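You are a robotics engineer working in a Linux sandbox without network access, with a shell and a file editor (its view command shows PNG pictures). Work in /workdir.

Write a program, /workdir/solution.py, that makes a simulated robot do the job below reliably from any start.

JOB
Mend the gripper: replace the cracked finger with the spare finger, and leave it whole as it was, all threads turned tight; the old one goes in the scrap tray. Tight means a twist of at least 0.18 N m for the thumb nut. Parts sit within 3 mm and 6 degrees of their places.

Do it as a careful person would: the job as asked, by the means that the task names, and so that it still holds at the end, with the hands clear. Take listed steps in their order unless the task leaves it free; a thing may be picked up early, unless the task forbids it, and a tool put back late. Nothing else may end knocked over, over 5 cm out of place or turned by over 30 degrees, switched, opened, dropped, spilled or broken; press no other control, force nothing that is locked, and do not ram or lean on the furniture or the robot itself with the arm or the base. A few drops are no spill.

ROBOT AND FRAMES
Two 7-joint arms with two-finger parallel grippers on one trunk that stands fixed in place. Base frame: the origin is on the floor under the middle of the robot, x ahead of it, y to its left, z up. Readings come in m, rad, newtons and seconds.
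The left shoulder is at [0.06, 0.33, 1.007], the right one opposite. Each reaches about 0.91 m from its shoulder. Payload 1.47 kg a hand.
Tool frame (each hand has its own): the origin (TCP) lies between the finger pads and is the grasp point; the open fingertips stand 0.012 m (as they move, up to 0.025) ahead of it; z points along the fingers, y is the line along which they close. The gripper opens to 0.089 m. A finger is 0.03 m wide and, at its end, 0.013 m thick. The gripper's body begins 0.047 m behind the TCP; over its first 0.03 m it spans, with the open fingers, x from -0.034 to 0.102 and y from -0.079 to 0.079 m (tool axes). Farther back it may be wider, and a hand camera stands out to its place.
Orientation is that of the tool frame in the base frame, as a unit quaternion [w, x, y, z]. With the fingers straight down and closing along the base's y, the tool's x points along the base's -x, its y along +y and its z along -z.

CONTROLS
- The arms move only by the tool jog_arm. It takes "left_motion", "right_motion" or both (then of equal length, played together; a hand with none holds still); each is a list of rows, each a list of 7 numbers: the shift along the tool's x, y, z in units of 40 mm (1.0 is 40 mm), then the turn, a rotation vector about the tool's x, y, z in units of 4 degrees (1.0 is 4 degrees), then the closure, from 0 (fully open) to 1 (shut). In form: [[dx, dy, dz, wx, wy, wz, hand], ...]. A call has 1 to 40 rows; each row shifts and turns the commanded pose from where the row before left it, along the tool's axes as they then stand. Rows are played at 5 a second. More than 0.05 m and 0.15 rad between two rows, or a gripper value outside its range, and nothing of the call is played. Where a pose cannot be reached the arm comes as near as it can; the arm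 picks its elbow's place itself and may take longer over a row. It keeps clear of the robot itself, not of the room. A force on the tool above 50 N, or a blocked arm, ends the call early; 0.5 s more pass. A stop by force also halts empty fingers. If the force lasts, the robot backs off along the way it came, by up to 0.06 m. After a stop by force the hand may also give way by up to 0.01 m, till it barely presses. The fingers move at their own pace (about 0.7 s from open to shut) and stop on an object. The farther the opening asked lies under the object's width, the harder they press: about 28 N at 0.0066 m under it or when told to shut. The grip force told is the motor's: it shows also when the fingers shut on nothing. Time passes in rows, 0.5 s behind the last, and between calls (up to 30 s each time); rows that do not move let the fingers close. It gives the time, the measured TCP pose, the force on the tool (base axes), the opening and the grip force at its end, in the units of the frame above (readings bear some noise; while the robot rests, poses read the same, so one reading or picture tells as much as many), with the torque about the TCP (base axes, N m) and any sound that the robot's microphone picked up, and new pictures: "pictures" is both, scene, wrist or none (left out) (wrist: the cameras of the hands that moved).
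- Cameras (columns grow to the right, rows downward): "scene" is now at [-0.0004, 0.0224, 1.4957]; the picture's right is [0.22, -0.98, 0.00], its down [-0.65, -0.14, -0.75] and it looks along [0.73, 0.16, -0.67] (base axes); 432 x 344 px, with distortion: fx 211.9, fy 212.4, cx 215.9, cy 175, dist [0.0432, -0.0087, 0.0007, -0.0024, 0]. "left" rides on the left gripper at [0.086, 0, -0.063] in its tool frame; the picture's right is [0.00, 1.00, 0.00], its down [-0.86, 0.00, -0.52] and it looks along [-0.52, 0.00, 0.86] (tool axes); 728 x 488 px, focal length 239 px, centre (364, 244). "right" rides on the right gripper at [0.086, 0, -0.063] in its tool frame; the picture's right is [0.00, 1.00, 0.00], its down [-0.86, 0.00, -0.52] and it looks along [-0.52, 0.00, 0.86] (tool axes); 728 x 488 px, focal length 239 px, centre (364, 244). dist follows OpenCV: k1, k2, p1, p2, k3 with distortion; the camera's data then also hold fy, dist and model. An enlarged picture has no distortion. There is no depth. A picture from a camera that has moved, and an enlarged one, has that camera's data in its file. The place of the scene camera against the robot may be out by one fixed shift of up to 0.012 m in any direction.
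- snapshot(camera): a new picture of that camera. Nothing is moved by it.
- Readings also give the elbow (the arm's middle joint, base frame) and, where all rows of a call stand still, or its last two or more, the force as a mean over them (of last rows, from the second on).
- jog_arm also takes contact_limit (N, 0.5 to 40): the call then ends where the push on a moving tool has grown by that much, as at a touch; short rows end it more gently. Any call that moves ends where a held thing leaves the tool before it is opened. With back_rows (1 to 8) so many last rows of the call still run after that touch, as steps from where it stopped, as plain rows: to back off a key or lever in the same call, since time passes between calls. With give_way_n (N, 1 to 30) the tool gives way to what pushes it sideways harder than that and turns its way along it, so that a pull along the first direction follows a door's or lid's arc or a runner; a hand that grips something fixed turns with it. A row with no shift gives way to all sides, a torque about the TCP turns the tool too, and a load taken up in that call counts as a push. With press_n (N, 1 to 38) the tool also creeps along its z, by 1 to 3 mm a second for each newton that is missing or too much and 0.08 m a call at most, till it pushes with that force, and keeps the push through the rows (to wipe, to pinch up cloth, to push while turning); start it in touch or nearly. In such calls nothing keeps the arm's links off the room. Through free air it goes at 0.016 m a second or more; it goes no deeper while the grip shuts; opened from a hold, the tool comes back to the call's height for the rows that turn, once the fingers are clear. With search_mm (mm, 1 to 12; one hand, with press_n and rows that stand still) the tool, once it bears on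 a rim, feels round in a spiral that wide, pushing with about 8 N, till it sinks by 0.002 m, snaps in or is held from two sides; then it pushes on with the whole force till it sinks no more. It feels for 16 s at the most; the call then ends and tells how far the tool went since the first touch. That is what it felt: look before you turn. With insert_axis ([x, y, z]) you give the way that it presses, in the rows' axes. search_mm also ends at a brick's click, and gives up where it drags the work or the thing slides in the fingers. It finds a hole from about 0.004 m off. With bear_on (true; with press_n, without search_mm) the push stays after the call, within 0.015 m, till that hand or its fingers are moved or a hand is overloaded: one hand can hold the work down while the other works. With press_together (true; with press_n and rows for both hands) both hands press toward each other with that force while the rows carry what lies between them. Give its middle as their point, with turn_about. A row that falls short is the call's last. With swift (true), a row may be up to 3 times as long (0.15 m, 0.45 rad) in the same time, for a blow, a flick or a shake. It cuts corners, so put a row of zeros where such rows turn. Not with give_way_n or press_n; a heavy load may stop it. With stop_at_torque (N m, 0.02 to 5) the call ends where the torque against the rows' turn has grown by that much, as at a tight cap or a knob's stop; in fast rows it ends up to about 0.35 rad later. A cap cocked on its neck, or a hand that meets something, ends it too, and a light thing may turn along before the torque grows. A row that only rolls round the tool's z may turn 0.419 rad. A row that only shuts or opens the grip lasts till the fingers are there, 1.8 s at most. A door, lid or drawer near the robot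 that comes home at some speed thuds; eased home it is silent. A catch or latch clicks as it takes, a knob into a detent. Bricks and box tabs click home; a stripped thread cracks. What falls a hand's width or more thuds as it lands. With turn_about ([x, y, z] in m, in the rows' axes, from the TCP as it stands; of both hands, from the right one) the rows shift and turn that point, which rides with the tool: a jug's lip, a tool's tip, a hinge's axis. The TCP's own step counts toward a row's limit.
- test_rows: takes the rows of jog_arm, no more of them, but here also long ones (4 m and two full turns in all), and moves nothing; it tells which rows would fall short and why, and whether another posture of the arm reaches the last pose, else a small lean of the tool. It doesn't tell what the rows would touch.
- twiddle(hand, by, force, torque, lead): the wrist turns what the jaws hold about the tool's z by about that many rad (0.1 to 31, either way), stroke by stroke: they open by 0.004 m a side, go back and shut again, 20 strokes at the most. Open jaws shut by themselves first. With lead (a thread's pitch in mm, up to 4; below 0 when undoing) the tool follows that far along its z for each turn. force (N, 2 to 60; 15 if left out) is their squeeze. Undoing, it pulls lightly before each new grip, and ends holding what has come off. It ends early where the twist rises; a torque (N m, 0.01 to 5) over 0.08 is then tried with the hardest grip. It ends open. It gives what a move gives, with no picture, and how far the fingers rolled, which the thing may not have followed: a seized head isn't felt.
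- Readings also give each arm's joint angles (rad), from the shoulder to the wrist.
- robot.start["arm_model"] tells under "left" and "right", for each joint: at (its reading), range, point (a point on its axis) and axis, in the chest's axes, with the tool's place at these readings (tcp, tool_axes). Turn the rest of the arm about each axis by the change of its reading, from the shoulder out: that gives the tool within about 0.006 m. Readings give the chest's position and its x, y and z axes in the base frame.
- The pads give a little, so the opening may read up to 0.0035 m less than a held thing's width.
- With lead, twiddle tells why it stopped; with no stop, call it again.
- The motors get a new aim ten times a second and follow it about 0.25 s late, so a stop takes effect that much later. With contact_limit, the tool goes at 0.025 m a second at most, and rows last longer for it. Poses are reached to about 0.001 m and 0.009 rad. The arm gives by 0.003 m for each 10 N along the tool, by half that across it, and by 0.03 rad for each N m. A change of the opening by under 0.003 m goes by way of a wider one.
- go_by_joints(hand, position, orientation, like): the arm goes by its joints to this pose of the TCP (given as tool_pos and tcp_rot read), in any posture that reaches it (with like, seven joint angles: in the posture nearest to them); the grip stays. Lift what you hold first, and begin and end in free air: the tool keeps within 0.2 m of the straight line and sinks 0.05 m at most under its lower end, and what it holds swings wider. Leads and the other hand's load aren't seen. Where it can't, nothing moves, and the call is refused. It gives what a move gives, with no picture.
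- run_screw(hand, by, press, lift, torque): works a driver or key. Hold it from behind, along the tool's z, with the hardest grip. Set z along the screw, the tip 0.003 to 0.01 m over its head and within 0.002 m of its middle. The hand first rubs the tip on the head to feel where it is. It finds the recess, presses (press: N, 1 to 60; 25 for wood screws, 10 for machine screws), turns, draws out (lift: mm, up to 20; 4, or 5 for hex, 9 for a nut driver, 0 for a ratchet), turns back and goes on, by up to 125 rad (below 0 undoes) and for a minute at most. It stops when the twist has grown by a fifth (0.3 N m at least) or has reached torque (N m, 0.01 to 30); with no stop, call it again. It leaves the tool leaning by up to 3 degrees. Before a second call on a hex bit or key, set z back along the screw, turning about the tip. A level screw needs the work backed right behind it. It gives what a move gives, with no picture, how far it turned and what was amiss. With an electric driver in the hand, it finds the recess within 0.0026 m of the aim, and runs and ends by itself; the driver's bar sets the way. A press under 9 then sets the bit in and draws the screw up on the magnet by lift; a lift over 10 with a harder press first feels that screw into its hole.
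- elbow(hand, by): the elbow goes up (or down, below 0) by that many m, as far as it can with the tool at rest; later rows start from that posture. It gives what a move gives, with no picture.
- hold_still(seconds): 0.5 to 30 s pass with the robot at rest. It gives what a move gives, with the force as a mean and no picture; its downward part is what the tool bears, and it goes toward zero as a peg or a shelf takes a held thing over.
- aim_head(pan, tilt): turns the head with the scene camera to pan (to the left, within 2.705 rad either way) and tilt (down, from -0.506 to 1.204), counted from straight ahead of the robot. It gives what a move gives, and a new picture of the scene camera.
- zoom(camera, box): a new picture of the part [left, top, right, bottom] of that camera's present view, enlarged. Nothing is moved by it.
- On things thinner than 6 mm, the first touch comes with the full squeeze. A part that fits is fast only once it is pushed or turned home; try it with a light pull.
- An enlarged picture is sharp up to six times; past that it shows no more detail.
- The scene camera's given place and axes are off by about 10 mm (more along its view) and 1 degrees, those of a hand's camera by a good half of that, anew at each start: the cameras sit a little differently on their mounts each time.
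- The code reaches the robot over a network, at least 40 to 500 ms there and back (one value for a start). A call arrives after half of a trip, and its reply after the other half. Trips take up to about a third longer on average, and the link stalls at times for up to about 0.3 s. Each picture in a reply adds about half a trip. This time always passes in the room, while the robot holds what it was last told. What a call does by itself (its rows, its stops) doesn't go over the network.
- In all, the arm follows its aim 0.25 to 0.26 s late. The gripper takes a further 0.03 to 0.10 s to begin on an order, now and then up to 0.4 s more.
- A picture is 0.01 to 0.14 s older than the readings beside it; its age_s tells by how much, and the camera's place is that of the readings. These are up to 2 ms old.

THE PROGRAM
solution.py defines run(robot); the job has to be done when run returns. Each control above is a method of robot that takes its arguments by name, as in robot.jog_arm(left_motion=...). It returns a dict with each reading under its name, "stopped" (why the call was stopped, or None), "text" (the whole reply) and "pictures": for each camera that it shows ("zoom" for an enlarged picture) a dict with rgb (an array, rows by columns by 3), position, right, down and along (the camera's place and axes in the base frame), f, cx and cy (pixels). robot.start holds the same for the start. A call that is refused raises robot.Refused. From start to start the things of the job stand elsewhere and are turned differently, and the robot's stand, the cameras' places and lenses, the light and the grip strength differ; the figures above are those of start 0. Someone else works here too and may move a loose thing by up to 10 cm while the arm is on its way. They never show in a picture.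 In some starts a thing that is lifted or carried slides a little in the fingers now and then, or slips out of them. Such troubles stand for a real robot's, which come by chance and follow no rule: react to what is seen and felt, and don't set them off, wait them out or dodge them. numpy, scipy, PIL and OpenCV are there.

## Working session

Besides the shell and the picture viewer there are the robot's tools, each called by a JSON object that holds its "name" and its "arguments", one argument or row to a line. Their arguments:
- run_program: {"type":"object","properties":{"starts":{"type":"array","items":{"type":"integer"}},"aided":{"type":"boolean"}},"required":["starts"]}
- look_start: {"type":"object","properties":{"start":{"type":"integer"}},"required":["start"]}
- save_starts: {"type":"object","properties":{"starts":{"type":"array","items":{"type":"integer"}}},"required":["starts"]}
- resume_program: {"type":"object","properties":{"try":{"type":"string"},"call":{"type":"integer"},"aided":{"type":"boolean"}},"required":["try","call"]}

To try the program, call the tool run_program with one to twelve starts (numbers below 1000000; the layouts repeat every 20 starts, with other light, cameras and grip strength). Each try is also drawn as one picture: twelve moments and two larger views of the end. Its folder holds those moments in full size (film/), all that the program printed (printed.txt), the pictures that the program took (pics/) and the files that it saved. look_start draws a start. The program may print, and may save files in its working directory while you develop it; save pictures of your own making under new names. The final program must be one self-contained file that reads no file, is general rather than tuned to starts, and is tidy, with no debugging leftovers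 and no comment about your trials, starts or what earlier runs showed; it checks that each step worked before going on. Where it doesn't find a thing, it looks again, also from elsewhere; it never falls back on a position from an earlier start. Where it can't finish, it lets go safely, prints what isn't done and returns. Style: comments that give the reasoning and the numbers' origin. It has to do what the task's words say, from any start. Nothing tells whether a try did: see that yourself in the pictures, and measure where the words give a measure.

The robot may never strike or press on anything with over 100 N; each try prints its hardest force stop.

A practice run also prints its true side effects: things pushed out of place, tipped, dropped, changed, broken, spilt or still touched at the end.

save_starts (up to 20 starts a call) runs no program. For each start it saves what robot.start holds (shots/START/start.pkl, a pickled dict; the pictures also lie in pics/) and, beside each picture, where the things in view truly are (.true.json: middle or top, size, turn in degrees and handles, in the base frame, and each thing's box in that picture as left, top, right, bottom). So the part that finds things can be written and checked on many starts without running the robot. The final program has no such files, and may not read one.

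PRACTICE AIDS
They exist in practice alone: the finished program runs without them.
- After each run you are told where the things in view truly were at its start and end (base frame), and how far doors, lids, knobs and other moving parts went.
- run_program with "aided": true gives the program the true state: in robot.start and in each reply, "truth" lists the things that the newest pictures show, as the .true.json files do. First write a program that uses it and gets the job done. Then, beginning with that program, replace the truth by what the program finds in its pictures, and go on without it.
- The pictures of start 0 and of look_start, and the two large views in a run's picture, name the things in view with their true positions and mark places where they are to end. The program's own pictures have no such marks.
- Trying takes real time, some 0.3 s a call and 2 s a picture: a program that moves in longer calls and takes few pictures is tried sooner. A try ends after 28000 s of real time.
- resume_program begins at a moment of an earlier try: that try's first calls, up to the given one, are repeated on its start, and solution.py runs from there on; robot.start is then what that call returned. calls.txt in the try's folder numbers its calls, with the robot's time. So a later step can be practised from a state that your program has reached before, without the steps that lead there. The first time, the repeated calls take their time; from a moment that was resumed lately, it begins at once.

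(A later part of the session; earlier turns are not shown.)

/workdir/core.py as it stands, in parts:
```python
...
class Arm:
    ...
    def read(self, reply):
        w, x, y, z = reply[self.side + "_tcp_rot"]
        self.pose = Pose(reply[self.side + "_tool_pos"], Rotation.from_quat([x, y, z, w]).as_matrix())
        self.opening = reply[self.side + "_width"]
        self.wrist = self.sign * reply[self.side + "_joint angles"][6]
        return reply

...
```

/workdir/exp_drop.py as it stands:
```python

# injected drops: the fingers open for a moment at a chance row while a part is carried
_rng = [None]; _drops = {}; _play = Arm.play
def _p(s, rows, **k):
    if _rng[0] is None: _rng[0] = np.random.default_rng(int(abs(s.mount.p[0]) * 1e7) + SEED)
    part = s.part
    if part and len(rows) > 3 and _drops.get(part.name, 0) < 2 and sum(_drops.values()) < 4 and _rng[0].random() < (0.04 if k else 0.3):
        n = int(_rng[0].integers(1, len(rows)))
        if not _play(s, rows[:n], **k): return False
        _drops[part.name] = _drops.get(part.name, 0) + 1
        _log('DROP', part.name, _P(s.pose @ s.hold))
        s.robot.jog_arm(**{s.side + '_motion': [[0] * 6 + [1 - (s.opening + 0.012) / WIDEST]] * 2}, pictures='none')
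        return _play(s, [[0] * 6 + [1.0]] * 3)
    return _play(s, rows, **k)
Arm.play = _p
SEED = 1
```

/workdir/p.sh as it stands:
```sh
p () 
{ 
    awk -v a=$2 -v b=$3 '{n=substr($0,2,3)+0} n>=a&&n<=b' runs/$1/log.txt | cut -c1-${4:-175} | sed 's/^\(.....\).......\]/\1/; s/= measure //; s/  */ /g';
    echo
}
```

{"name": "run_program", "arguments": {
  "starts": [100,101,102,103,104,105,106,107]
}}

```text
start 100: the program ran to its end; ended at 575 s after 171 calls; force stops 0; side effects: none; picture: runs/029_start100/film.png
truly, at the start (base frame, m): orange finger middle [0.621, 0.136, 0.794], turned -90.0 degrees; clamp collar middle [0.657, 0.136, 0.804], turned -90.0 degrees; spare finger middle [0.54, -0.102, 0.746], turned -169.0 degrees; clamp collar middle [0.657, 0.064, 0.804], turned -90.0 degrees; thumb nut middle [0.657, 0.136, 0.817], turned -90.0 degrees; thumb nut middle [0.657, 0.064, 0.817], turned -90.0 degrees; cracked finger middle [0.621, 0.064, 0.794], turned -90.0 degrees; scrap tray top [0.66, 0.34, 0.744], turned 90.0 degrees; scrap tray middle [0.66, 0.34, 0.754], turned -90.0 degrees
truly, at the end (base frame, m): orange finger middle [0.621, 0.136, 0.794], turned -90.0 degrees; spare finger middle [0.621, 0.064, 0.794], turned -90.0 degrees; clamp collar middle [0.657, 0.064, 0.804], turned -110.0 degrees; thumb nut middle [0.657, 0.136, 0.817], turned -90.0 degrees; thumb nut middle [0.657, 0.064, 0.817], turned 171.0 degrees; cracked finger middle [0.662, 0.34, 0.75], turned -90.0 degrees; scrap tray top [0.66, 0.339, 0.744], turned 90.0 degrees; scrap tray middle [0.66, 0.339, 0.754], turned -90.0 degrees
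The gripper is mended.

start 101: the program ran to its end; ended at 577 s after 168 calls; force stops 0; side effects: none; picture: runs/029_start101/film.png
truly, at the start (base frame, m): orange finger middle [0.62, 0.136, 0.794], turned -90.0 degrees; clamp collar middle [0.657, 0.136, 0.804], turned -90.0 degrees; spare finger middle [0.68, -0.135, 0.746], turned 57.0 degrees; clamp collar middle [0.657, 0.064, 0.804], turned -90.0 degrees; thumb nut middle [0.657, 0.136, 0.817], turned -90.0 degrees; thumb nut middle [0.657, 0.064, 0.817], turned -90.0 degrees; cracked finger middle [0.62, 0.064, 0.794], turned -90.0 degrees; scrap tray top [0.66, 0.34, 0.744], turned 90.0 degrees; scrap tray middle [0.66, 0.34, 0.754], turned -90.0 degrees
truly, at the end (base frame, m): orange finger middle [0.62, 0.136, 0.794], turned -90.0 degrees; spare finger middle [0.62, 0.064, 0.794], turned -90.0 degrees; clamp collar middle [0.657, 0.063, 0.804], turned -116.0 degrees; thumb nut middle [0.657, 0.136, 0.817], turned -90.0 degrees; thumb nut middle [0.657, 0.064, 0.817], turned -126.0 degrees; cracked finger middle [0.662, 0.341, 0.75], turned -90.0 degrees; scrap tray top [0.66, 0.341, 0.744], turned 90.0 degrees; scrap tray middle [0.66, 0.341, 0.754], turned -90.0 degrees
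The gripper is mended.

start 102: the program ran to its end; ended at 680 s after 203 calls; force stops 0; side effects: none; picture: runs/029_start102/film.png
truly, at the start (base frame, m): orange finger middle [0.62, 0.036, 0.794], turned -90.0 degrees; clamp collar middle [0.657, 0.036, 0.804], turned -90.0 degrees; spare finger middle [0.603, -0.207, 0.746], turned 105.0 degrees; clamp collar middle [0.657, -0.036, 0.804], turned -90.0 degrees; thumb nut middle [0.657, 0.036, 0.817], turned -90.0 degrees; thumb nut middle [0.657, -0.036, 0.817], turned -90.0 degrees; cracked finger middle [0.621, -0.036, 0.794], turned -90.0 degrees; scrap tray top [0.66, 0.24, 0.744], turned 90.0 degrees; scrap tray middle [0.66, 0.24, 0.754], turned -90.0 degrees
truly, at the end (base frame, m): orange finger middle [0.62, 0.036, 0.794], turned -90.0 degrees; spare finger middle [0.621, -0.036, 0.794], turned -90.0 degrees; clamp collar middle [0.657, -0.036, 0.804], turned -95.0 degrees; thumb nut middle [0.657, 0.036, 0.817], turned -90.0 degrees; thumb nut middle [0.657, -0.036, 0.817], turned -100.0 degrees; cracked finger middle [0.663, 0.241, 0.75], turned -90.0 degrees; scrap tray top [0.66, 0.24, 0.744], turned 90.0 degrees; scrap tray middle [0.66, 0.24, 0.754], turned -90.0 degrees
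The gripper is mended.

start 103: the program ran to its end; ended at 646 s after 222 calls; force stops 0; side effects: none; picture: runs/029_start103/film.png
truly, at the start (base frame, m): orange finger middle [0.67, 0.036, 0.794], turned -90.0 degrees; clamp collar middle [0.707, 0.036, 0.804], turned -90.0 degrees; spare finger middle [0.672, -0.227, 0.746], turned -73.0 degrees; clamp collar middle [0.707, -0.036, 0.804], turned -90.0 degrees; thumb nut middle [0.707, 0.036, 0.817], turned -90.0 degrees; thumb nut middle [0.707, -0.036, 0.817], turned -90.0 degrees; cracked finger middle [0.671, -0.036, 0.794], turned -90.0 degrees; scrap tray top [0.649, 0.121, 0.744], turned -19.0 degrees; scrap tray middle [0.649, 0.121, 0.754], turned 161.0 degrees
truly, at the end (base frame, m): orange finger middle [0.67, 0.036, 0.794], turned -90.0 degrees; clamp collar middle [0.707, 0.036, 0.804], turned -90.0 degrees; spare finger middle [0.67, -0.036, 0.794], turned -89.0 degrees; clamp collar middle [0.706, -0.036, 0.804], turned -69.0 degrees; thumb nut middle [0.707, 0.036, 0.817], turned -90.0 degrees; thumb nut middle [0.707, -0.036, 0.817], turned -64.0 degrees; cracked finger middle [0.651, 0.125, 0.75], turned -21.0 degrees; scrap tray top [0.649, 0.121, 0.744], turned -19.0 degrees
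The gripper is mended.

start 104: the program ran to its end; ended at 650 s after 198 calls; force stops 0; side effects: none; picture: runs/029_start104/film.png
truly, at the start (base frame, m): orange finger middle [0.67, 0.036, 0.794], turned -90.0 degrees; clamp collar middle [0.707, 0.036, 0.804], turned -90.0 degrees; spare finger middle [0.651, -0.196, 0.746], turned 121.0 degrees; clamp collar middle [0.707, -0.036, 0.804], turned -90.0 degrees; thumb nut middle [0.707, 0.036, 0.817], turned -90.0 degrees; thumb nut middle [0.707, -0.036, 0.817], turned -90.0 degrees; cracked finger middle [0.671, -0.036, 0.794], turned -90.0 degrees; scrap tray top [0.71, 0.24, 0.744], turned 90.0 degrees; scrap tray middle [0.71, 0.24, 0.754], turned -90.0 degrees
truly, at the end (base frame, m): orange finger middle [0.67, 0.036, 0.794], turned -90.0 degrees; spare finger middle [0.671, -0.036, 0.794], turned -90.0 degrees; clamp collar middle [0.707, -0.036, 0.804], turned -92.0 degrees; thumb nut middle [0.707, 0.036, 0.817], turned -90.0 degrees; thumb nut middle [0.707, -0.036, 0.817], turned -16.0 degrees; cracked finger middle [0.708, 0.24, 0.75], turned -90.0 degrees; scrap tray top [0.71, 0.24, 0.744], turned 90.0 degrees
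The gripper is mended.

start 105: the program ran to its end; ended at 617 s after 175 calls; force stops 0; side effects: none; picture: runs/029_start105/film.png
truly, at the start (base frame, m): orange finger middle [0.413, 0.464, 0.794], turned -45.0 degrees; clamp collar middle [0.439, 0.49, 0.804], turned -45.0 degrees; spare finger middle [0.643, 0.377, 0.746], turned -144.0 degrees; clamp collar middle [0.49, 0.439, 0.804], turned -45.0 degrees; thumb nut middle [0.439, 0.49, 0.817], turned -45.0 degrees; thumb nut middle [0.49, 0.439, 0.817], turned -45.0 degrees; cracked finger middle [0.464, 0.413, 0.794], turned -45.0 degrees; scrap tray top [0.379, 0.396, 0.744], turned -134.0 degrees; scrap tray middle [0.379, 0.396, 0.754], turned 46.0 degrees; leaflet middle [0.667, 0.721, 0.873], turned -53.0 degrees
truly, at the end (base frame, m): orange finger middle [0.413, 0.464, 0.794], turned -45.0 degrees; clamp collar middle [0.439, 0.49, 0.804], turned -45.0 degrees; spare finger middle [0.465, 0.413, 0.794], turned -45.0 degrees; clamp collar middle [0.49, 0.438, 0.804], turned -83.0 degrees; thumb nut middle [0.439, 0.49, 0.817], turned -45.0 degrees; thumb nut middle [0.49, 0.439, 0.817], turned -111.0 degrees; cracked finger middle [0.371, 0.387, 0.75], turned -135.0 degrees; scrap tray top [0.379, 0.396, 0.744], turned -134.0 degrees; scrap tray middle [0.379, 0.396, 0.754], turned 46.0 degrees
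The gripper is mended.

start 106: the program ran to its end; ended at 597 s after 194 calls; force stops 0; side effects: none; picture: runs/029_start106/film.png
truly, at the start (base frame, m): orange finger middle [0.449, 0.429, 0.794], turned -45.0 degrees; clamp collar middle [0.474, 0.455, 0.804], turned -45.0 degrees; spare finger middle [0.574, 0.222, 0.746], turned 162.0 degrees; clamp collar middle [0.525, 0.404, 0.804], turned -45.0 degrees; thumb nut middle [0.474, 0.455, 0.817], turned -45.0 degrees; thumb nut middle [0.525, 0.404, 0.817], turned -45.0 degrees; cracked finger middle [0.5, 0.378, 0.794], turned -45.0 degrees; scrap tray top [0.429, 0.36, 0.744], turned 26.0 degrees; scrap tray middle [0.429, 0.36, 0.754], turned -154.0 degrees; leaflet middle [0.67, 0.68, 0.873], turned -56.0 degrees
truly, at the end (base frame, m): orange finger middle [0.449, 0.429, 0.794], turned -45.0 degrees; clamp collar middle [0.474, 0.455, 0.804], turned -45.0 degrees; spare finger middle [0.5, 0.378, 0.794], turned -45.0 degrees; clamp collar middle [0.526, 0.404, 0.804], turned -76.0 degrees; thumb nut middle [0.474, 0.455, 0.817], turned -45.0 degrees; thumb nut middle [0.525, 0.404, 0.817], turned -156.0 degrees; cracked finger middle [0.417, 0.357, 0.75], turned -140.0 degrees; scrap tray top [0.429, 0.36, 0.744], turned 26.0 degrees; scrap tray middle [0.429, 0.36, 0.754], turned -154.0 degrees
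The gripper is mended.

start 107: the program ran to its end; ended at 563 s after 176 calls; force stops 0; side effects: none; picture: runs/029_start107/film.png
truly, at the start (base frame, m): orange finger middle [0.62, 0.036, 0.794], turned -90.0 degrees; clamp collar middle [0.657, 0.036, 0.804], turned -90.0 degrees; spare finger middle [0.616, -0.16, 0.746], turned -157.0 degrees; clamp collar middle [0.657, -0.036, 0.804], turned -90.0 degrees; thumb nut middle [0.657, 0.036, 0.817], turned -90.0 degrees; thumb nut middle [0.657, -0.036, 0.817], turned -90.0 degrees; cracked finger middle [0.621, -0.036, 0.794], turned -90.0 degrees; scrap tray top [0.572, 0.096, 0.744], turned 169.0 degrees; scrap tray middle [0.572, 0.096, 0.754], turned -11.0 degrees
truly, at the end (base frame, m): orange finger middle [0.62, 0.036, 0.794], turned -90.0 degrees; clamp collar middle [0.657, 0.036, 0.804], turned -90.0 degrees; spare finger middle [0.621, -0.036, 0.794], turned -90.0 degrees; clamp collar middle [0.656, -0.036, 0.804], turned -94.0 degrees; thumb nut middle [0.657, 0.036, 0.817], turned -90.0 degrees; thumb nut middle [0.657, -0.036, 0.817], turned -136.0 degrees; cracked finger middle [0.563, 0.098, 0.75], turned -27.0 degrees; scrap tray top [0.572, 0.096, 0.744], turned 169.0 degrees
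The gripper is mended.
```

```bash
cd /workdir && python3 summ.py runs/029_*
```

```text
029_start100 171 tw-14 tw-14 tw-6. T@39(z99) T@42(z100) P:colL P:craL P:spaL T@93(z82) WIGGLE@96  P:colL T@116(z90) P:thuL tw14. tw14. tw8.0! tw0.3! | gri0.90 spa0.72 thu0.71 col0.85 cra0.84 tray0.42
029_start101 168 tw-14 tw-14 tw-7. T@39(z100) none@46:spa P:colL none@61:thu P:craL P:spaR OFF@83 [3.8 0.4 2.9] 0.005 P:colL T@114(z87) P:thuL T@132(z101) tw14. tw14. tw8.0! tw0.3! | gri0.89 spa0.69 thu0.67 col0.85 cra0.75 tray0.41
029_start102 203 none@10:spa tw-14 tw-14 tw-6. T@45(z98) T@48(z99) none@55:spa P:colR none@70:thu P:craL P:spaR none@114:col P:spaR P:colR OFF@151 [-0.5 0.8 -5.1] 0.0 P:thuR tw14. tw14. tw7.8! tw0.3! | gri0.90 spa0.75 thu0.81 col0.65 cra0.84 tray0.46
029_start103 222 tw-14 tw-14 T@34(z97) T@37(z97) T@40(z100) T@43(z100) tw-3. tw-5. T@64(z100) P:colR none@85:thu P:craL OFF@92 [-1.2 -4.2 -1.5] 0.007 P:spaR T@121(z100) T@127(z102) T@133(z101) T@139(z102) T@145(z82) WIGGLE@148  P:colR OFF@164 [ 2.8 1.8 -3.5] 0.009 P:thuR tw14. tw14. tw7.8! tw0.2! | gri0.89 spa0.77 thu0.84 col0.80 cra0.85 tray0.48
029_start104 198 none@10:spa tw-14 tw-14 tw-9. P:colR none@69:thu P:craL P:spaR P:spaR P:colR T@142(z86) P:thuR T@160(z100) tw14. tw14. tw7.8! tw0.0! | gri0.91 spa0.76 thu0.77 col0.89 cra0.87 tray0.41
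029_start105 175 none@10:spa none@12:spa tw-14 tw-14 tw-8. T@44(z98) P:colL P:craL T@81(z32) P:spaL T@96(z102) P:colL P:thuL T@137(z102) tw14. tw14. tw7.8! tw0.3! | gri0.90 spa0.74 thu0.80 col0.86 cra0.83 tray0.49
029_start106 194 tw-14 tw-14 tw-7. T@39(z98) P:colL none@60:thu none@62:spa P:craL OFF@68 [ 2.  2.5 -3.4] 0.009 P:spaL T@92(z101) T@98(z102) T@104(z102) T@113(z83) WIGGLE@116 P:colL T@138(z86) P:thuL T@156(z102) tw14. tw14. tw8.0! tw0.0! | gri0.88 spa0.79 thu0.76 col0.81 cra0.88 tray0.54
029_start107 176 tw-14 tw-14 tw-6. T@39(z99) T@42(z99) T@45(z100) P:colR P:craR OFF@84 [-3. -0.8 -4.8] 0.0 P:spaR OFF@87 [4.5 0.4 1.9] 0.006 T@96(z101) P:colR P:thuR tw14. tw14. tw7.8! tw0.0! | gri0.89 spa0.74 thu0.80 col0.85 cra0.83 tray0.49
```

View /workdir/runs/029_start103/film.png

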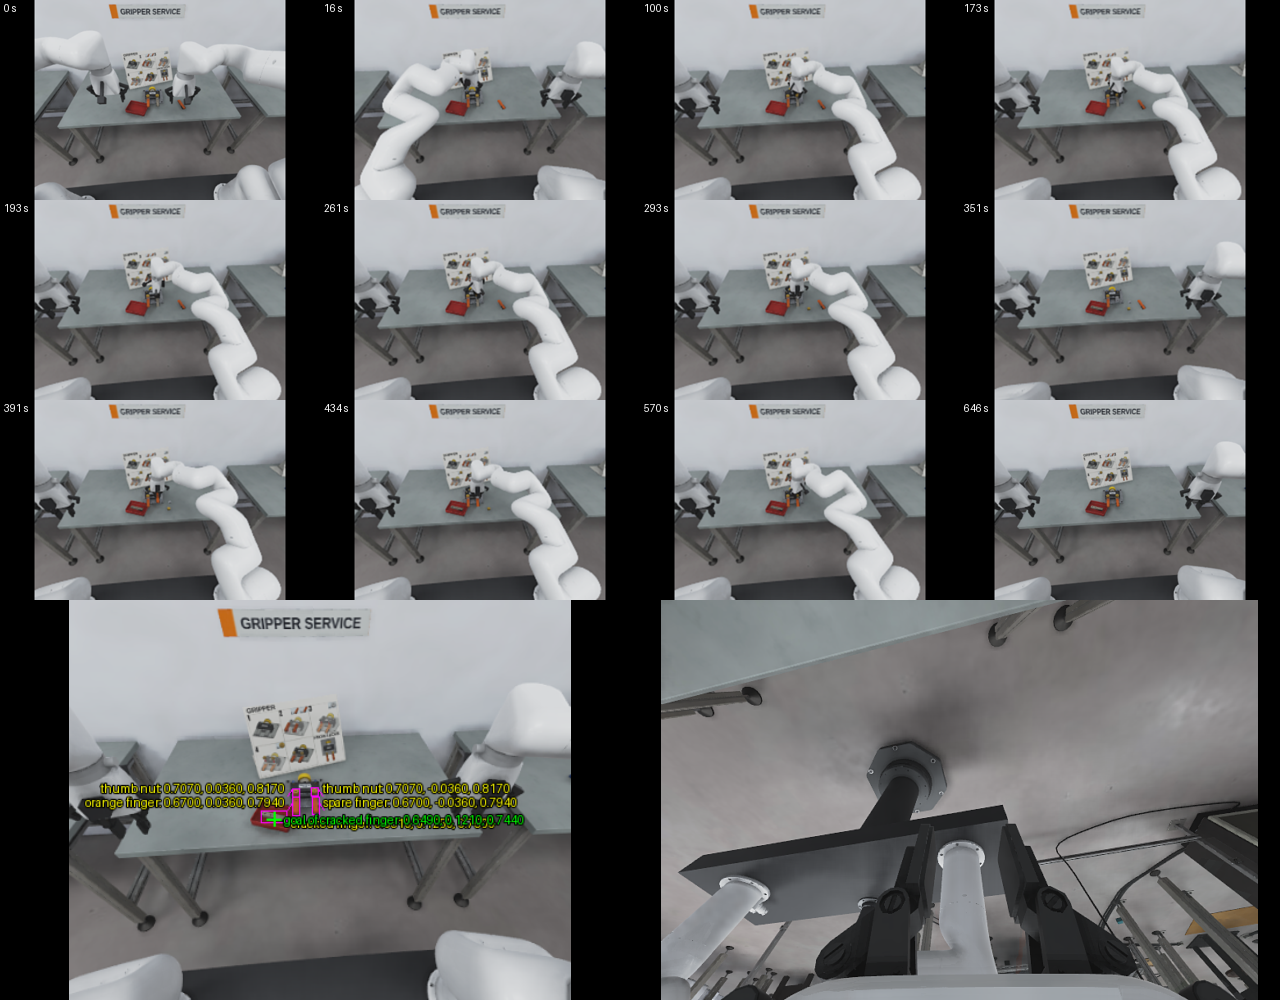

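```bash
cd /workdir && . ./p.sh; p 029_start103 106 152 190 | sed 's/ q \[[^]]*\]//'; p 029_start106 84 120 190 | sed 's/ q \[[^]]*\]//'
```

```text
[106 343.5] jog l le=2 [-68. 132.1 36.6] y69.5 t177.3 F [0 0 0] w 39.8 
[107 344.4] jog l le=2 [-66.1 133.6 71.5] y69.5 t177.2 F [0 0 0] w 39.8 
[107 344.4] > find cracked finger left
[108 344.4] left cracked finger 0.85 [-43.4 194.9 4.8] y68.9 t0.2
[109 344.4] = spot_tray 0.12 s0.58 s0.57 [-55.5 161.1 1.8] y69.0 t0.0
[109 344.4] > bring thumb nut on the bench
[109 344.4] > bring collar on the bench
[109 344.4] > bring spare finger on the stud
[109 344.4] > pick spare finger on the stud
[109 344.4] = plan_grasp spare finger on the stud right [ -27.8 -190.5 26.6] y16.8 t180.0 open 0.036
[110 350.6] jog l le=24 [-326.5 426.6 304.7] y11.4 t179.5 F [ 0 -1 -1] w 39.8 
[111 351.5] go_ l [-327.8 425.5 307.9] y11.5 t179.8 F [1 0 1] w 39.8 
[112 356.6] jog r ri=23 [ -28.4 -190.4 62.6] y17.1 t179.6 F [0 0 0] w 36.7 
[112 356.6] > find spare finger right
[113 356.6] right spare finger 0.94 [ 0. -178.5 0.1] y16.9 t0.1
[114 361.4] jog r ri=20 co=6 [ -28.7 -188.7 27.3] y16.5 t179.7 F [0 0 0] w 36.7 
[115 362.7] jog r ri=2 [ -28.7 -188.7 27.4] y16.5 t179.7 F [-1 1 0] w 20.1 
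[116 364.3] jog r ri=5 co=6 [ -28.3 -187.7 33.6] y16.5 t179.7 F [-1 0 0] w 20.1 
[116 364.3] > place right on the stud
[117 364.3] right spare finger 0.86 [ -1.3 -179.4 6.7] y16.7 t0.4
[117 364.3] = inspect right True [28.3 -0.1 26.8] pitch -0.4
[118 367.6] jog r ri=13 [-29.1 -0.9 113.1] y-0.0 t179.7 F [0 0 0] w 20.1 
[119 367.6] right gripper 0.92 [-0.6 36.5 -0.1] y-0.0 t0.2
[120 367.6] right spare finger 0.77 [-0.7 -1.1 85.9] y0.1 t0.1
[120 367.6] = inspect right True [27.9 -0.1 27.3] pitch -0.2
[121 370.5] jog r ri=21 co=6 [-26.5 0.1 100.3] y-0.0 t179.7 F [-1 -1 0] w 20.1 stopped in row 10 (right hand): TOUCH
[123 371.5] right gripper 0.93 [ 0.9 35.6 -0.5] y-0.1 t0.2
[124 371.5] right spare finger 0.80 [ 0.3 1.1 73.9] y-0.0 t0.2
[124 371.5] = inspect right True [27.8 -0. 27.2] pitch -0.4
[125 373.6] jog r ri=6 co=6 [-27. 1.5 111.9] y-0.0 t179.8 F [0 1 0] w 20.1 
[126 373.6] right spare finger 0.79 [ 0.6 1.5 84.6] y0.0 t0.2
[126 373.6] = inspect right True [27.8 -0. 27.2] pitch -0.4
[127 376.2] jog r ri=21 co=6 [-27.7 -0.4 102. ] y-0.0 t179.7 F [-2 1 0] w 20.1 stopped in row 10 (right hand): TOUCH
[129 377.3] right gripper 0.93 [-0.4 35.8 1.3] y-0.1 t0.2
[130 377.3] right spare finger 0.79 [ 0.6 0. 73.6] y0.0 t0.2
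[130 377.3] = inspect right True [27.8 -0. 27.2] pitch -0.4
[131 379.3] jog r ri=6 co=6 [-28.4 0.7 112.3] y-0.0 t179.8 F [ 0 0 -1] w 20.1 
[132 379.3] right spare finger 0.80 [-0.8 0.7 85. ] y-0.0 t0.2
[132 379.3] = inspect right True [27.7 0. 27.2] pitch -0.4
[133 382.1] jog r ri=21 co=6 [-27.2 0.3 100.8] y-0.0 t179.7 F [-1 0 1] w 20.1 stopped in row 10 (right hand): TOUCH
[135 383.1] right gripper 0.94 [ 0. 36.9 -0.2] y-0.1 t0.2
[136 383.1] right spare finger 0.79 [ 0.9 -0.3 74. ] y-0.0 t0.2
[136 383.1] = inspect right True [27.8 -0. 27.1] pitch -0.4
[137 385.1] jog r ri=6 co=6 [-27.6 -1. 111.8] y-0.5 t179.3 F [1 0 0] w 20.1 
[138 385.1] right spare finger 0.78 [-0.1 -1.2 84.5] y-0.5 t0.3
[138 385.1] = inspect right True [27.8 -0. 27. ] pitch -0.5
[139 387.8] jog r ri=21 co=6 [-26.6 0.6 101.9] y-0.0 t179.7 F [-1 0 0] w 20.1 stopped in row 9 (right hand): TOUCH
[141 388.8] right gripper 0.91 [-0. 36.1 0.3] y-0.1 t0.3
[142 388.8] right spare finger 0.81 [ 1.4 1. 74.7] y-0.0 t0.3
[142 388.8] = inspect right True [27.8 0. 27.2] pitch -0.4
[143 390.9] jog r ri=6 co=6 [-26.7 -0.7 112.5] y-0.0 t179.7 F [ 0 0 -1] w 20.1 
[144 390.9] right spare finger 0.82 [ 0.9 -0.7 85.3] y-0.0 t0.3
[144 390.9] = inspect right True [27.7 0. 27.2] pitch -0.4
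[145 395.6] jog r ri=21 co=6 [-29.2 1.1 82.1] y-0.0 t179.5 F [ 0 -1 0] w 20.1 stopped in row 20 (right hand): TOUCH
[147 396.6] right gripper 0.95 [-1.1 36.7 0.6] y-0.0 t0.3
[148 396.6] right spare finger 0.78 [ 0.1 0.5 54.8] y-0.0 t0.3
[148 396.6] = inspect right True [28. -0. 27.3] pitch -0.2
[148 396.6] > wiggle_down
[149 409.5] jog r ri=3 pr=12 se=2 [-30.8 -1.7 76.1] y0.6 t179.1 F [ 1 -1 0] w 20.1 stopped in row 3 (right hand): it sank and bears again, or is 
[151 410.6] right gripper 0.98 [-2.1 34.9 0.6] y0.0 t0.2
[152 410.6] right spare finger 0.79 [-0.4 0.4 48.5] y0.6 t1.1
[152 410.6] = inspect right True [28. -0. 27.2] pitch -0.2

[ 84 299.6] left spare finger 0.93 [-127. -180. 0.3] y-152.7 t0.1
[ 85 304.2] jog l le=19 co=6 [-100.3 -167.1 29.2] y-152.5 t179.8 F [1 0 0] w 34.0 
[ 86 305.4] jog l le=2 [-100.3 -167. 29.2] y-152.5 t179.8 F [0 0 0] w 19.9 
[ 87 307.0] jog l le=5 co=6 [ -99.6 -167.3 37.1] y-152.5 t179.8 F [-1 0 0] w 19.9 
[ 87 307.0] > place left on the stud
[ 88 307.0] left spare finger 0.94 [-125.1 -180.7 9.2] y-152.6 t0.3
[ 88 307.0] = inspect left True [28.8 -0. 27.8] pitch 0.3
[ 89 312.9] jog l le=25 [-30.6 0.4 112. ] y-0.2 t179.9 F [0 0 0] w 19.9 
[ 90 312.9] left gripper 0.95 [-0.9 36.5 0.3] y0.3 t0.3
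[ 91 312.9] left spare finger 0.82 [-1.9 -0. 83.9] y-0.2 t0.3
[ 91 312.9] = inspect left True [28.5 -0.1 27.8] pitch 0.2
[ 92 315.8] jog l le=21 co=6 [-28.5 -0.4 101.3] y0.0 t179.5 F [-1 0 -1] w 19.9 stopped in row 10 (left hand): TOUCH
[ 94 317.0] left gripper 0.95 [-0.8 35.6 0.5] y0.1 t0.3
[ 95 317.0] left spare finger 0.85 [ 0.2 -0.3 72.9] y0.0 t0.2
[ 95 317.0] = inspect left True [28.2 -0. 28.4] pitch 0.6
[ 96 319.2] jog l le=6 co=6 [-27.5 -0.6 112.7] y0.0 t179.5 F [0 0 0] w 19.9 
[ 97 319.2] left spare finger 0.79 [ 1. -0.6 84.9] y0.1 t0.3
[ 97 319.2] = inspect left True [28.3 -0.1 28. ] pitch 0.3
[ 98 321.9] jog l le=21 co=6 [-27.7 0.7 101.7] y0.1 t179.3 F [-1 0 0] w 19.9 stopped in row 9 (left hand): TOUCH
[100 323.0] left gripper 0.96 [-0.1 37.1 0.8] y0.2 t0.3
[101 323.0] left spare finger 0.83 [ 0.2 0.4 72.8] y0.1 t0.3
[101 323.0] = inspect left True [28.3 -0.1 28.4] pitch 0.6
[102 325.2] jog l le=6 co=6 [-30.1 -0.6 110.8] y0.0 t179.3 F [1 0 0] w 19.9 
[103 325.2] left spare finger 0.81 [-1.5 -0.3 83.2] y0.1 t0.5
[103 325.2] = inspect left True [28.3 -0.1 27.9] pitch 0.2
[104 327.9] jog l le=20 co=6 [-28. 0.7 101.6] y0.1 t180.0 F [-1 0 1] w 19.9 stopped in row 9 (left hand): TOUCH
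[106 329.1] left gripper 0.94 [-0.6 36.3 -0. ] y0.2 t0.3
[107 329.1] left spare finger 0.84 [ 0.5 0.9 73.5] y0.1 t0.6
[107 329.1] = inspect left True [28.3 -0.1 28.4] pitch 0.5
[108 331.3] jog l le=6 co=6 [-26.4 1.7 112.1] y0.1 t180.0 F [ 0 -1 0] w 19.9 
[109 331.3] left spare finger 0.80 [ 1.9 1.9 84.2] y0.2 t0.2
[109 331.3] = inspect left True [28.4 -0.1 27.9] pitch 0.2
[110 332.8] jog l le=3 [-28. -0.4 112.1] y-0.3 t179.9 F [0 0 0] w 19.9 
[111 332.8] left gripper 0.94 [ 0.1 36.4 -0.5] y0.2 t0.4
[112 332.8] left spare finger 0.82 [-0.2 -0.7 84.9] y-0.2 t0.3
[112 332.8] = inspect left True [28.5 -0.2 27.8] pitch 0.2
[113 337.7] jog l le=21 co=6 [-28.5 -0. 82.7] y-0.3 t179.5 F [0 1 0] w 19.9 stopped in row 19 (left hand): TOUCH
[115 338.9] left gripper 0.95 [-0.2 36.5 -0.2] y0.2 t0.2
[116 338.9] left spare finger 0.85 [ 0. -0.6 55. ] y-0.2 t0.1
[116 338.9] = inspect left True [28.5 -0.1 28.2] pitch 0.5
[116 338.9] > wiggle_down
[117 356.9] jog l le=3 pr=12 se=2 [-27.6 0. 75.7] y-0.9 t179.9 F [-8 -1 10] w 19.9 the left tool went since the first touch: [0.0001, 0.0002, 0
[118 356.9] left gripper 0.98 [ 0.2 36.3 -0.6] y0.2 t0.4
[119 356.9] left spare finger 0.83 [ 0.2 -0.7 48.1] y-0.7 t0.5
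[119 356.9] = inspect left True [28.5 -0.1 28.2] pitch 0.6
[120 359.4] jog l le=2 [-27.7 -0.1 75.8] y-0.8 t179.9 F [-1 1 0] w 34.1 
```

```bash
cd /workdir && cat > t19.py <<'E'
import re,glob,numpy as np,collections
np.set_printoptions(precision=2,suppress=True,linewidth=200)
def vec(l):
    m=re.search(r'\[([-\d. ]+)\] y(-?[\d.]+) t([\d.]+)',l[12:]); return np.r_[np.array(m.group(1).split(),float),float(m.group(2)),float(m.group(3))] if m else None
R=collections.defaultdict(list); cnt=collections.defaultdict(list)
for d in sorted(glob.glob('runs/0[2][2-9]_*')):
    L=open(d+'/log.txt').read().split('\n'); st=None; pend=None; n=collections.Counter(); seen=set()
    for l in L:
        if '> place' in l: st='on the stud' in l
        if '> find' in l or '> pick' in l: st=False
        if st and ' jog ' in l and 'co=6' in l and int(re.search(r'(?:le|ri)=(\d+)',l).group(1))>10: pend='TOUCH' in l
        if st and pend is not None and '= measure' in l and 'gripper' not in l and 'None' not in l:
            k=l.split('= measure')[1].split()[1][:3]; v=vec(l)
            top=v[2]>(70 if k!='thu' else 77)
            R[k,top].append(v); pend=None; n[k]+=top; seen.add(k)
    for k in seen: cnt[k].append(n[k])
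for k in sorted(R):
    a=np.array(R[k]); print(k,len(a),'mean',a.mean(0),'sd',a.std(0))
    if k[1]: print(a[:,:3].round(1).tolist())
for k in cnt: print(k,sorted(collections.Counter(cnt[k]).items()))
E
python3 t19.py
```

```text
('col', np.False_) 21 mean [-0.02 -8.6  57.81  0.42  0.8 ] sd [ 0.89 38.87 10.77  2.02  0.65]
('col', np.True_) 2 mean [ 0.6   0.15 73.8   0.1   1.8 ] sd [0.2  0.35 0.2  0.1  1.4 ]
[[0.4, -0.2, 73.6], [0.8, 0.5, 74.0]]
('spa', np.False_) 22 mean [-7.45 -9.76 44.88 -3.68  0.26] sd [27.89 70.47 14.68 37.16  0.15]
('spa', np.True_) 11 mean [ 0.48  0.16 73.44  0.02  0.26] sd [0.42 0.6  0.6  0.07 0.16]
[[0.5, 0.2, 73.1], [0.3, 0.1, 73.1], [0.3, 1.1, 73.9], [0.6, 0.0, 73.6], [0.9, -0.3, 74.0], [1.4, 1.0, 74.7], [0.7, -0.7, 73.7], [0.2, -0.3, 72.9], [0.2, 0.4, 72.8], [0.5, 0.9, 73.5], [-0.3, -0.6, 72.5]]
('thu', np.False_) 1 mean [  -2.6 -124.6   13.8   22.2   53.3] sd [0. 0. 0. 0. 0.]
col [(np.int64(0), 18), (np.int64(1), 2)]
spa [(np.int64(0), 14), (np.int64(1), 4), (np.int64(3), 1), (np.int64(4), 1)]
thu [(np.int64(0), 1)]
```

```bash
cd /workdir && cat >> t19.py <<'E'
for k in ('spa','col'):
    a=np.array([v for v in R[k,False] if abs(v[:2]).max()<4]); print(k,'passed',len(a),a.mean(0),a.std(0)); print(a.round(1).tolist())
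E
python3 t19.py | tail -4; ls runs | sed 's/_.*//' | uniq -c | tr '\n' ' '
```

```text
spa passed 19 [ 0.04 -0.07 50.58 -0.03  0.28] [0.43 0.34 3.3  0.17 0.15]
[[0.6, 0.3, 55.2, 0.0, 0.5], [0.2, 0.1, 47.8, -0.1, 0.1], [0.1, -0.3, 48.0, -0.2, 0.5], [-0.4, -0.2, 48.0, 0.1, 0.5], [-0.0, 0.2, 54.5, -0.2, 0.3], [0.3, -0.4, 48.3, 0.1, 0.1], [0.4, -0.1, 48.1, -0.1, 0.1], [-0.3, -0.7, 54.7, -0.2, 0.3], [0.2, 0.2, 48.1, 0.1, 0.3], [-0.7, 0.6, 54.5, -0.0, 0.6], [-0.9, -0.0, 47.9, -0.3, 0.2], [0.7, -0.2, 55.5, -0.0, 0.2], [-0.5, 0.1, 48.3, -0.1, 0.3], [0.7, -0.3, 48.4, 0.0, 0.1], [0.1, 0.5, 54.8, -0.0, 0.3], [-0.0, -0.1, 47.9, 0.0, 0.3], [0.2, -0.0, 48.0, 0.5, 0.2], [0.0, -0.6, 55.0, -0.2, 0.1], [0.0, -0.5, 48.0, 0.1, 0.3]]
col passed 20 [-0.02  0.09 60.22 -0.03  0.81] [0.91 0.44 0.52 0.19 0.67]
[[1.0, 0.5, 60.7, -0.1, 0.1], [-0.2, 0.6, 59.8, 0.1, 1.4], [-1.4, -0.6, 59.6, -0.2, 1.1], [-0.0, 0.2, 60.5, 0.1, 0.6], [-0.1, 0.7, 60.4, -0.1, 0.1], [-1.0, -0.2, 59.9, -0.0, 1.0], [0.7, -0.2, 60.4, -0.2, 0.9], [0.5, 0.7, 60.9, -0.4, 0.1], [1.3, 0.2, 60.8, 0.3, 0.0], [1.1, 0.4, 61.0, -0.3, 0.4], [0.6, -0.5, 60.3, 0.2, 0.6], [0.1, 0.5, 60.0, -0.3, 0.8], [-0.5, 0.5, 59.5, 0.1, 1.5], [-0.1, -0.8, 60.3, 0.1, 0.5], [-0.0, 0.1, 60.3, -0.1, 0.7], [-2.3, 0.0, 58.8, -0.1, 3.1], [0.9, 0.0, 60.7, -0.1, 0.5], [-0.8, -0.5, 60.0, 0.0, 1.0], [0.7, 0.0, 60.3, 0.3, 1.0], [-1.0, 0.2, 60.2, 0.1, 0.8]]
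      1 002       1 003       1 004       1 005       1 006       1 007       1 008       1 009       6 010       1 011       4 012       4 013      12 014       8 015       1 016       1 017       1 018       1 019       1 020       1 021       1 022       2 023       8 024       1 025       8 026       6 027       1 028       8 029 
```

```bash
cd /workdir && cat core.py devtail.py exp_drop.py > solution.py && python3 -c "import solution"
```

```text
(no output)
```

{"name": "run_program", "arguments": {
  "starts": [108,109,111,113,115,116,103,105]
}}

```text
start 108: the program ran to its end; ended at 618 s after 215 calls; force stops 0; side effects: none; picture: runs/030_start108/film.png
truly, at the start (base frame, m): orange finger middle [0.62, 0.036, 0.794], turned -90.0 degrees; clamp collar middle [0.657, 0.036, 0.804], turned -90.0 degrees; spare finger middle [0.737, -0.185, 0.746], turned 130.0 degrees; clamp collar middle [0.657, -0.036, 0.804], turned -90.0 degrees; thumb nut middle [0.657, 0.036, 0.817], turned -90.0 degrees; thumb nut middle [0.657, -0.036, 0.817], turned -90.0 degrees; cracked finger middle [0.621, -0.036, 0.794], turned -90.0 degrees; scrap tray top [0.66, 0.24, 0.744], turned 90.0 degrees; scrap tray middle [0.66, 0.24, 0.754], turned -90.0 degrees
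truly, at the end (base frame, m): orange finger middle [0.62, 0.036, 0.794], turned -90.0 degrees; spare finger middle [0.62, -0.036, 0.794], turned -89.0 degrees; clamp collar middle [0.657, -0.035, 0.804], turned -71.0 degrees; thumb nut middle [0.657, 0.036, 0.817], turned -90.0 degrees; thumb nut middle [0.657, -0.036, 0.817], turned -70.0 degrees; cracked finger middle [0.661, 0.241, 0.75], turned -90.0 degrees; scrap tray top [0.66, 0.24, 0.744], turned 90.0 degrees; scrap tray middle [0.66, 0.24, 0.754], turned -90.0 degrees
The gripper is mended.

start 109: the program ran to its end; ended at 810 s after 340 calls; force stops 0; side effects: none; picture: runs/030_start109/film.png
truly, at the start (base frame, m): orange finger middle [0.62, 0.036, 0.794], turned -90.0 degrees; clamp collar middle [0.657, 0.036, 0.804], turned -90.0 degrees; spare finger middle [0.718, -0.199, 0.746], turned 125.0 degrees; clamp collar middle [0.657, -0.036, 0.804], turned -90.0 degrees; thumb nut middle [0.657, 0.036, 0.817], turned -90.0 degrees; thumb nut middle [0.657, -0.036, 0.817], turned -90.0 degrees; cracked finger middle [0.621, -0.036, 0.794], turned -90.0 degrees; scrap tray top [0.66, 0.24, 0.744], turned 90.0 degrees; scrap tray middle [0.66, 0.24, 0.754], turned -90.0 degrees
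truly, at the end (base frame, m): orange finger middle [0.62, 0.036, 0.794], turned -90.0 degrees; spare finger middle [0.621, -0.036, 0.794], turned -90.0 degrees; clamp collar middle [0.658, -0.036, 0.804], turned -47.0 degrees; thumb nut middle [0.657, 0.036, 0.817], turned -90.0 degrees; thumb nut middle [0.657, -0.036, 0.817], turned -96.0 degrees; cracked finger middle [0.66, 0.242, 0.75], turned -90.0 degrees; scrap tray top [0.66, 0.24, 0.744], turned 90.0 degrees; scrap tray middle [0.66, 0.24, 0.754], turned -90.0 degrees
Searching, as the cracked finger slipped out.
Searching, as the cracked finger slipped out.
Searching, as the spare finger slipped out.
Searching, as the spare finger slipped out.
The gripper is mended.

start 111: the program ran to its end; ended at 725 s after 260 calls; force stops 0; side effects: none; picture: runs/030_start111/film.png
truly, at the start (base frame, m): orange finger middle [0.671, 0.036, 0.794], turned -90.0 degrees; clamp collar middle [0.707, 0.036, 0.804], turned -90.0 degrees; spare finger middle [0.584, -0.113, 0.746], turned -107.0 degrees; clamp collar middle [0.707, -0.036, 0.804], turned -90.0 degrees; thumb nut middle [0.707, 0.036, 0.817], turned -90.0 degrees; thumb nut middle [0.707, -0.036, 0.817], turned -90.0 degrees; cracked finger middle [0.671, -0.036, 0.794], turned -90.0 degrees; scrap tray top [0.71, 0.24, 0.744], turned 90.0 degrees
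truly, at the end (base frame, m): orange finger middle [0.671, 0.036, 0.794], turned -90.0 degrees; spare finger middle [0.67, -0.036, 0.794], turned -90.0 degrees; clamp collar middle [0.708, -0.036, 0.804], turned -170.0 degrees; thumb nut middle [0.707, 0.036, 0.817], turned -90.0 degrees; thumb nut middle [0.707, -0.036, 0.817], turned 109.0 degrees; cracked finger middle [0.713, 0.24, 0.75], turned -90.0 degrees; scrap tray top [0.71, 0.24, 0.744], turned 90.0 degrees
Searching, as the thumb nut slipped out.
Searching, as the spare finger slipped out.
Searching, as the collar slipped out.
The gripper is mended.

start 113: the program ran to its end; ended at 414 s after 142 calls; force stops 0; side effects: gr nut r is still touched; picture: runs/030_start113/film.png
truly, at the start (base frame, m): orange finger middle [0.621, -0.064, 0.794], turned -90.0 degrees; clamp collar middle [0.657, -0.064, 0.804], turned -90.0 degrees; spare finger middle [0.552, -0.017, 0.746], turned 14.0 degrees; clamp collar middle [0.657, -0.136, 0.804], turned -90.0 degrees; thumb nut middle [0.657, -0.064, 0.817], turned -90.0 degrees; thumb nut middle [0.657, -0.136, 0.817], turned -90.0 degrees; cracked finger middle [0.621, -0.136, 0.794], turned -90.0 degrees; scrap tray top [0.66, 0.14, 0.744], turned 90.0 degrees
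truly, at the end (base frame, m): orange finger middle [0.621, -0.064, 0.794], turned -90.0 degrees; spare finger middle [0.552, -0.017, 0.746], turned 14.0 degrees; clamp collar middle [0.576, -0.219, 0.744], turned -68.0 degrees; thumb nut middle [0.657, -0.064, 0.817], turned -90.0 degrees; thumb nut middle [0.39, -0.393, 1.026], turned -174.0 degrees; cracked finger middle [0.661, 0.143, 0.75], turned -90.0 degrees; scrap tray top [0.66, 0.14, 0.744], turned 90.0 degrees
Searching, as the thumb nut slipped out.
Searching, as the collar slipped out.
Searching, as the thumb nut slipped out.
Stopped, as there is no room to set the thumb nut down. Not done: fit the spare finger; put the collar on; put the thumb nut on; turn the thumb nut tight.
The right hand could not stand back as planned: there is no room to set the thumb nut down

start 115: the program ran to its end; ended at 633 s after 383 calls; force stops 0; side effects: none; picture: runs/030_start115/film.png
truly, at the start (base frame, m): orange finger middle [0.62, 0.136, 0.794], turned -90.0 degrees; clamp collar middle [0.657, 0.136, 0.804], turned -90.0 degrees; spare finger middle [0.621, -0.16, 0.746], turned 76.0 degrees; clamp collar middle [0.657, 0.064, 0.804], turned -90.0 degrees; thumb nut middle [0.657, 0.136, 0.817], turned -90.0 degrees; thumb nut middle [0.657, 0.064, 0.817], turned -90.0 degrees; cracked finger middle [0.62, 0.064, 0.794], turned -90.0 degrees; scrap tray top [0.538, 0.062, 0.744], turned 1.0 degrees; scrap tray middle [0.538, 0.062, 0.754], turned -179.0 degrees
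truly, at the end (base frame, m): orange finger middle [0.62, 0.136, 0.794], turned -90.0 degrees; clamp collar middle [0.657, 0.136, 0.804], turned -90.0 degrees; spare finger middle [0.621, -0.16, 0.746], turned 76.0 degrees; clamp collar middle [0.58, -0.081, 0.744], turned -151.0 degrees; thumb nut middle [0.657, 0.136, 0.817], turned -90.0 degrees; thumb nut middle [0.659, -0.041, 0.749], turned -1.0 degrees; cracked finger middle [0.568, 0.093, 0.771], turned -178.0 degrees; scrap tray top [0.538, 0.062, 0.744], turned 1.0 degrees
Searching, as the cracked finger slipped out.
Stopped, as the cracked finger was not found. Not done: put the cracked finger in the scrap tray; fit the spare finger; put the collar on; put the thumb nut on; turn the thumb nut tight.

start 116: the program ran to its end; ended at 695 s after 251 calls; force stops 0; side effects: none; picture: runs/030_start116/film.png
truly, at the start (base frame, m): orange finger middle [0.464, -0.413, 0.794], turned -135.0 degrees; clamp collar middle [0.49, -0.439, 0.804], turned -135.0 degrees; spare finger middle [0.425, -0.362, 0.746], turned 147.0 degrees; clamp collar middle [0.439, -0.49, 0.804], turned -135.0 degrees; thumb nut middle [0.49, -0.439, 0.817], turned -135.0 degrees; thumb nut middle [0.439, -0.49, 0.817], turned -135.0 degrees; cracked finger middle [0.413, -0.464, 0.794], turned -135.0 degrees; scrap tray top [0.636, -0.297, 0.744], turned 45.0 degrees
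truly, at the end (base frame, m): orange finger middle [0.464, -0.413, 0.794], turned -135.0 degrees; clamp collar middle [0.49, -0.439, 0.804], turned -135.0 degrees; spare finger middle [0.413, -0.465, 0.794], turned -134.0 degrees; clamp collar middle [0.439, -0.491, 0.804], turned -90.0 degrees; thumb nut middle [0.49, -0.439, 0.817], turned -135.0 degrees; thumb nut middle [0.439, -0.49, 0.817], turned -174.0 degrees; cracked finger middle [0.639, -0.294, 0.75], turned -135.0 degrees; scrap tray top [0.636, -0.297, 0.744], turned 45.0 degrees; scrap tray middle [0.636, -0.297, 0.754], turned -135.0 degrees
Searching, as the spare finger slipped out.
Searching, as the spare finger slipped out.
The gripper is mended.

start 103: the program ran to its end; ended at 726 s after 300 calls; force stops 0; side effects: none; picture: runs/030_start103/film.png
truly, at the start (base frame, m): orange finger middle [0.67, 0.036, 0.794], turned -90.0 degrees; clamp collar middle [0.707, 0.036, 0.804], turned -90.0 degrees; spare finger middle [0.672, -0.227, 0.746], turned -73.0 degrees; clamp collar middle [0.707, -0.036, 0.804], turned -90.0 degrees; thumb nut middle [0.707, 0.036, 0.817], turned -90.0 degrees; thumb nut middle [0.707, -0.036, 0.817], turned -90.0 degrees; cracked finger middle [0.671, -0.036, 0.794], turned -90.0 degrees; scrap tray top [0.649, 0.121, 0.744], turned -19.0 degrees; scrap tray middle [0.649, 0.121, 0.754], turned 161.0 degrees
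truly, at the end (base frame, m): orange finger middle [0.67, 0.036, 0.794], turned -90.0 degrees; clamp collar middle [0.707, 0.036, 0.804], turned -90.0 degrees; spare finger middle [0.671, -0.036, 0.794], turned -90.0 degrees; clamp collar middle [0.708, -0.036, 0.804], turned -69.0 degrees; thumb nut middle [0.707, 0.036, 0.817], turned -90.0 degrees; thumb nut middle [0.707, -0.036, 0.817], turned 153.0 degrees; cracked finger middle [0.651, 0.127, 0.75], turned 159.0 degrees; scrap tray top [0.649, 0.121, 0.744], turned -19.0 degrees
Searching, as the thumb nut slipped out.
Searching, as the thumb nut slipped out.
The gripper is mended.

start 105: the program ran to its end; ended at 643 s after 196 calls; force stops 0; side effects: none; picture: runs/030_start105/film.png
truly, at the start (base frame, m): orange finger middle [0.413, 0.464, 0.794], turned -45.0 degrees; clamp collar middle [0.439, 0.49, 0.804], turned -45.0 degrees; spare finger middle [0.643, 0.377, 0.746], turned -144.0 degrees; clamp collar middle [0.49, 0.439, 0.804], turned -45.0 degrees; thumb nut middle [0.439, 0.49, 0.817], turned -45.0 degrees; thumb nut middle [0.49, 0.439, 0.817], turned -45.0 degrees; cracked finger middle [0.464, 0.413, 0.794], turned -45.0 degrees; scrap tray top [0.379, 0.396, 0.744], turned -134.0 degrees; scrap tray middle [0.379, 0.396, 0.754], turned 46.0 degrees; leaflet middle [0.667, 0.721, 0.873], turned -53.0 degrees
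truly, at the end (base frame, m): orange finger middle [0.413, 0.464, 0.794], turned -45.0 degrees; clamp collar middle [0.439, 0.49, 0.804], turned -45.0 degrees; spare finger middle [0.464, 0.413, 0.794], turned -45.0 degrees; clamp collar middle [0.491, 0.439, 0.804], turned -91.0 degrees; thumb nut middle [0.439, 0.49, 0.817], turned -45.0 degrees; thumb nut middle [0.49, 0.439, 0.817], turned 74.0 degrees; cracked finger middle [0.373, 0.388, 0.75], turned -135.0 degrees; scrap tray top [0.379, 0.396, 0.744], turned -134.0 degrees; scrap tray middle [0.379, 0.396, 0.754], turned 46.0 degrees
Searching, as the thumb nut slipped out.
Searching, as the collar slipped out.
The gripper is mended.
```

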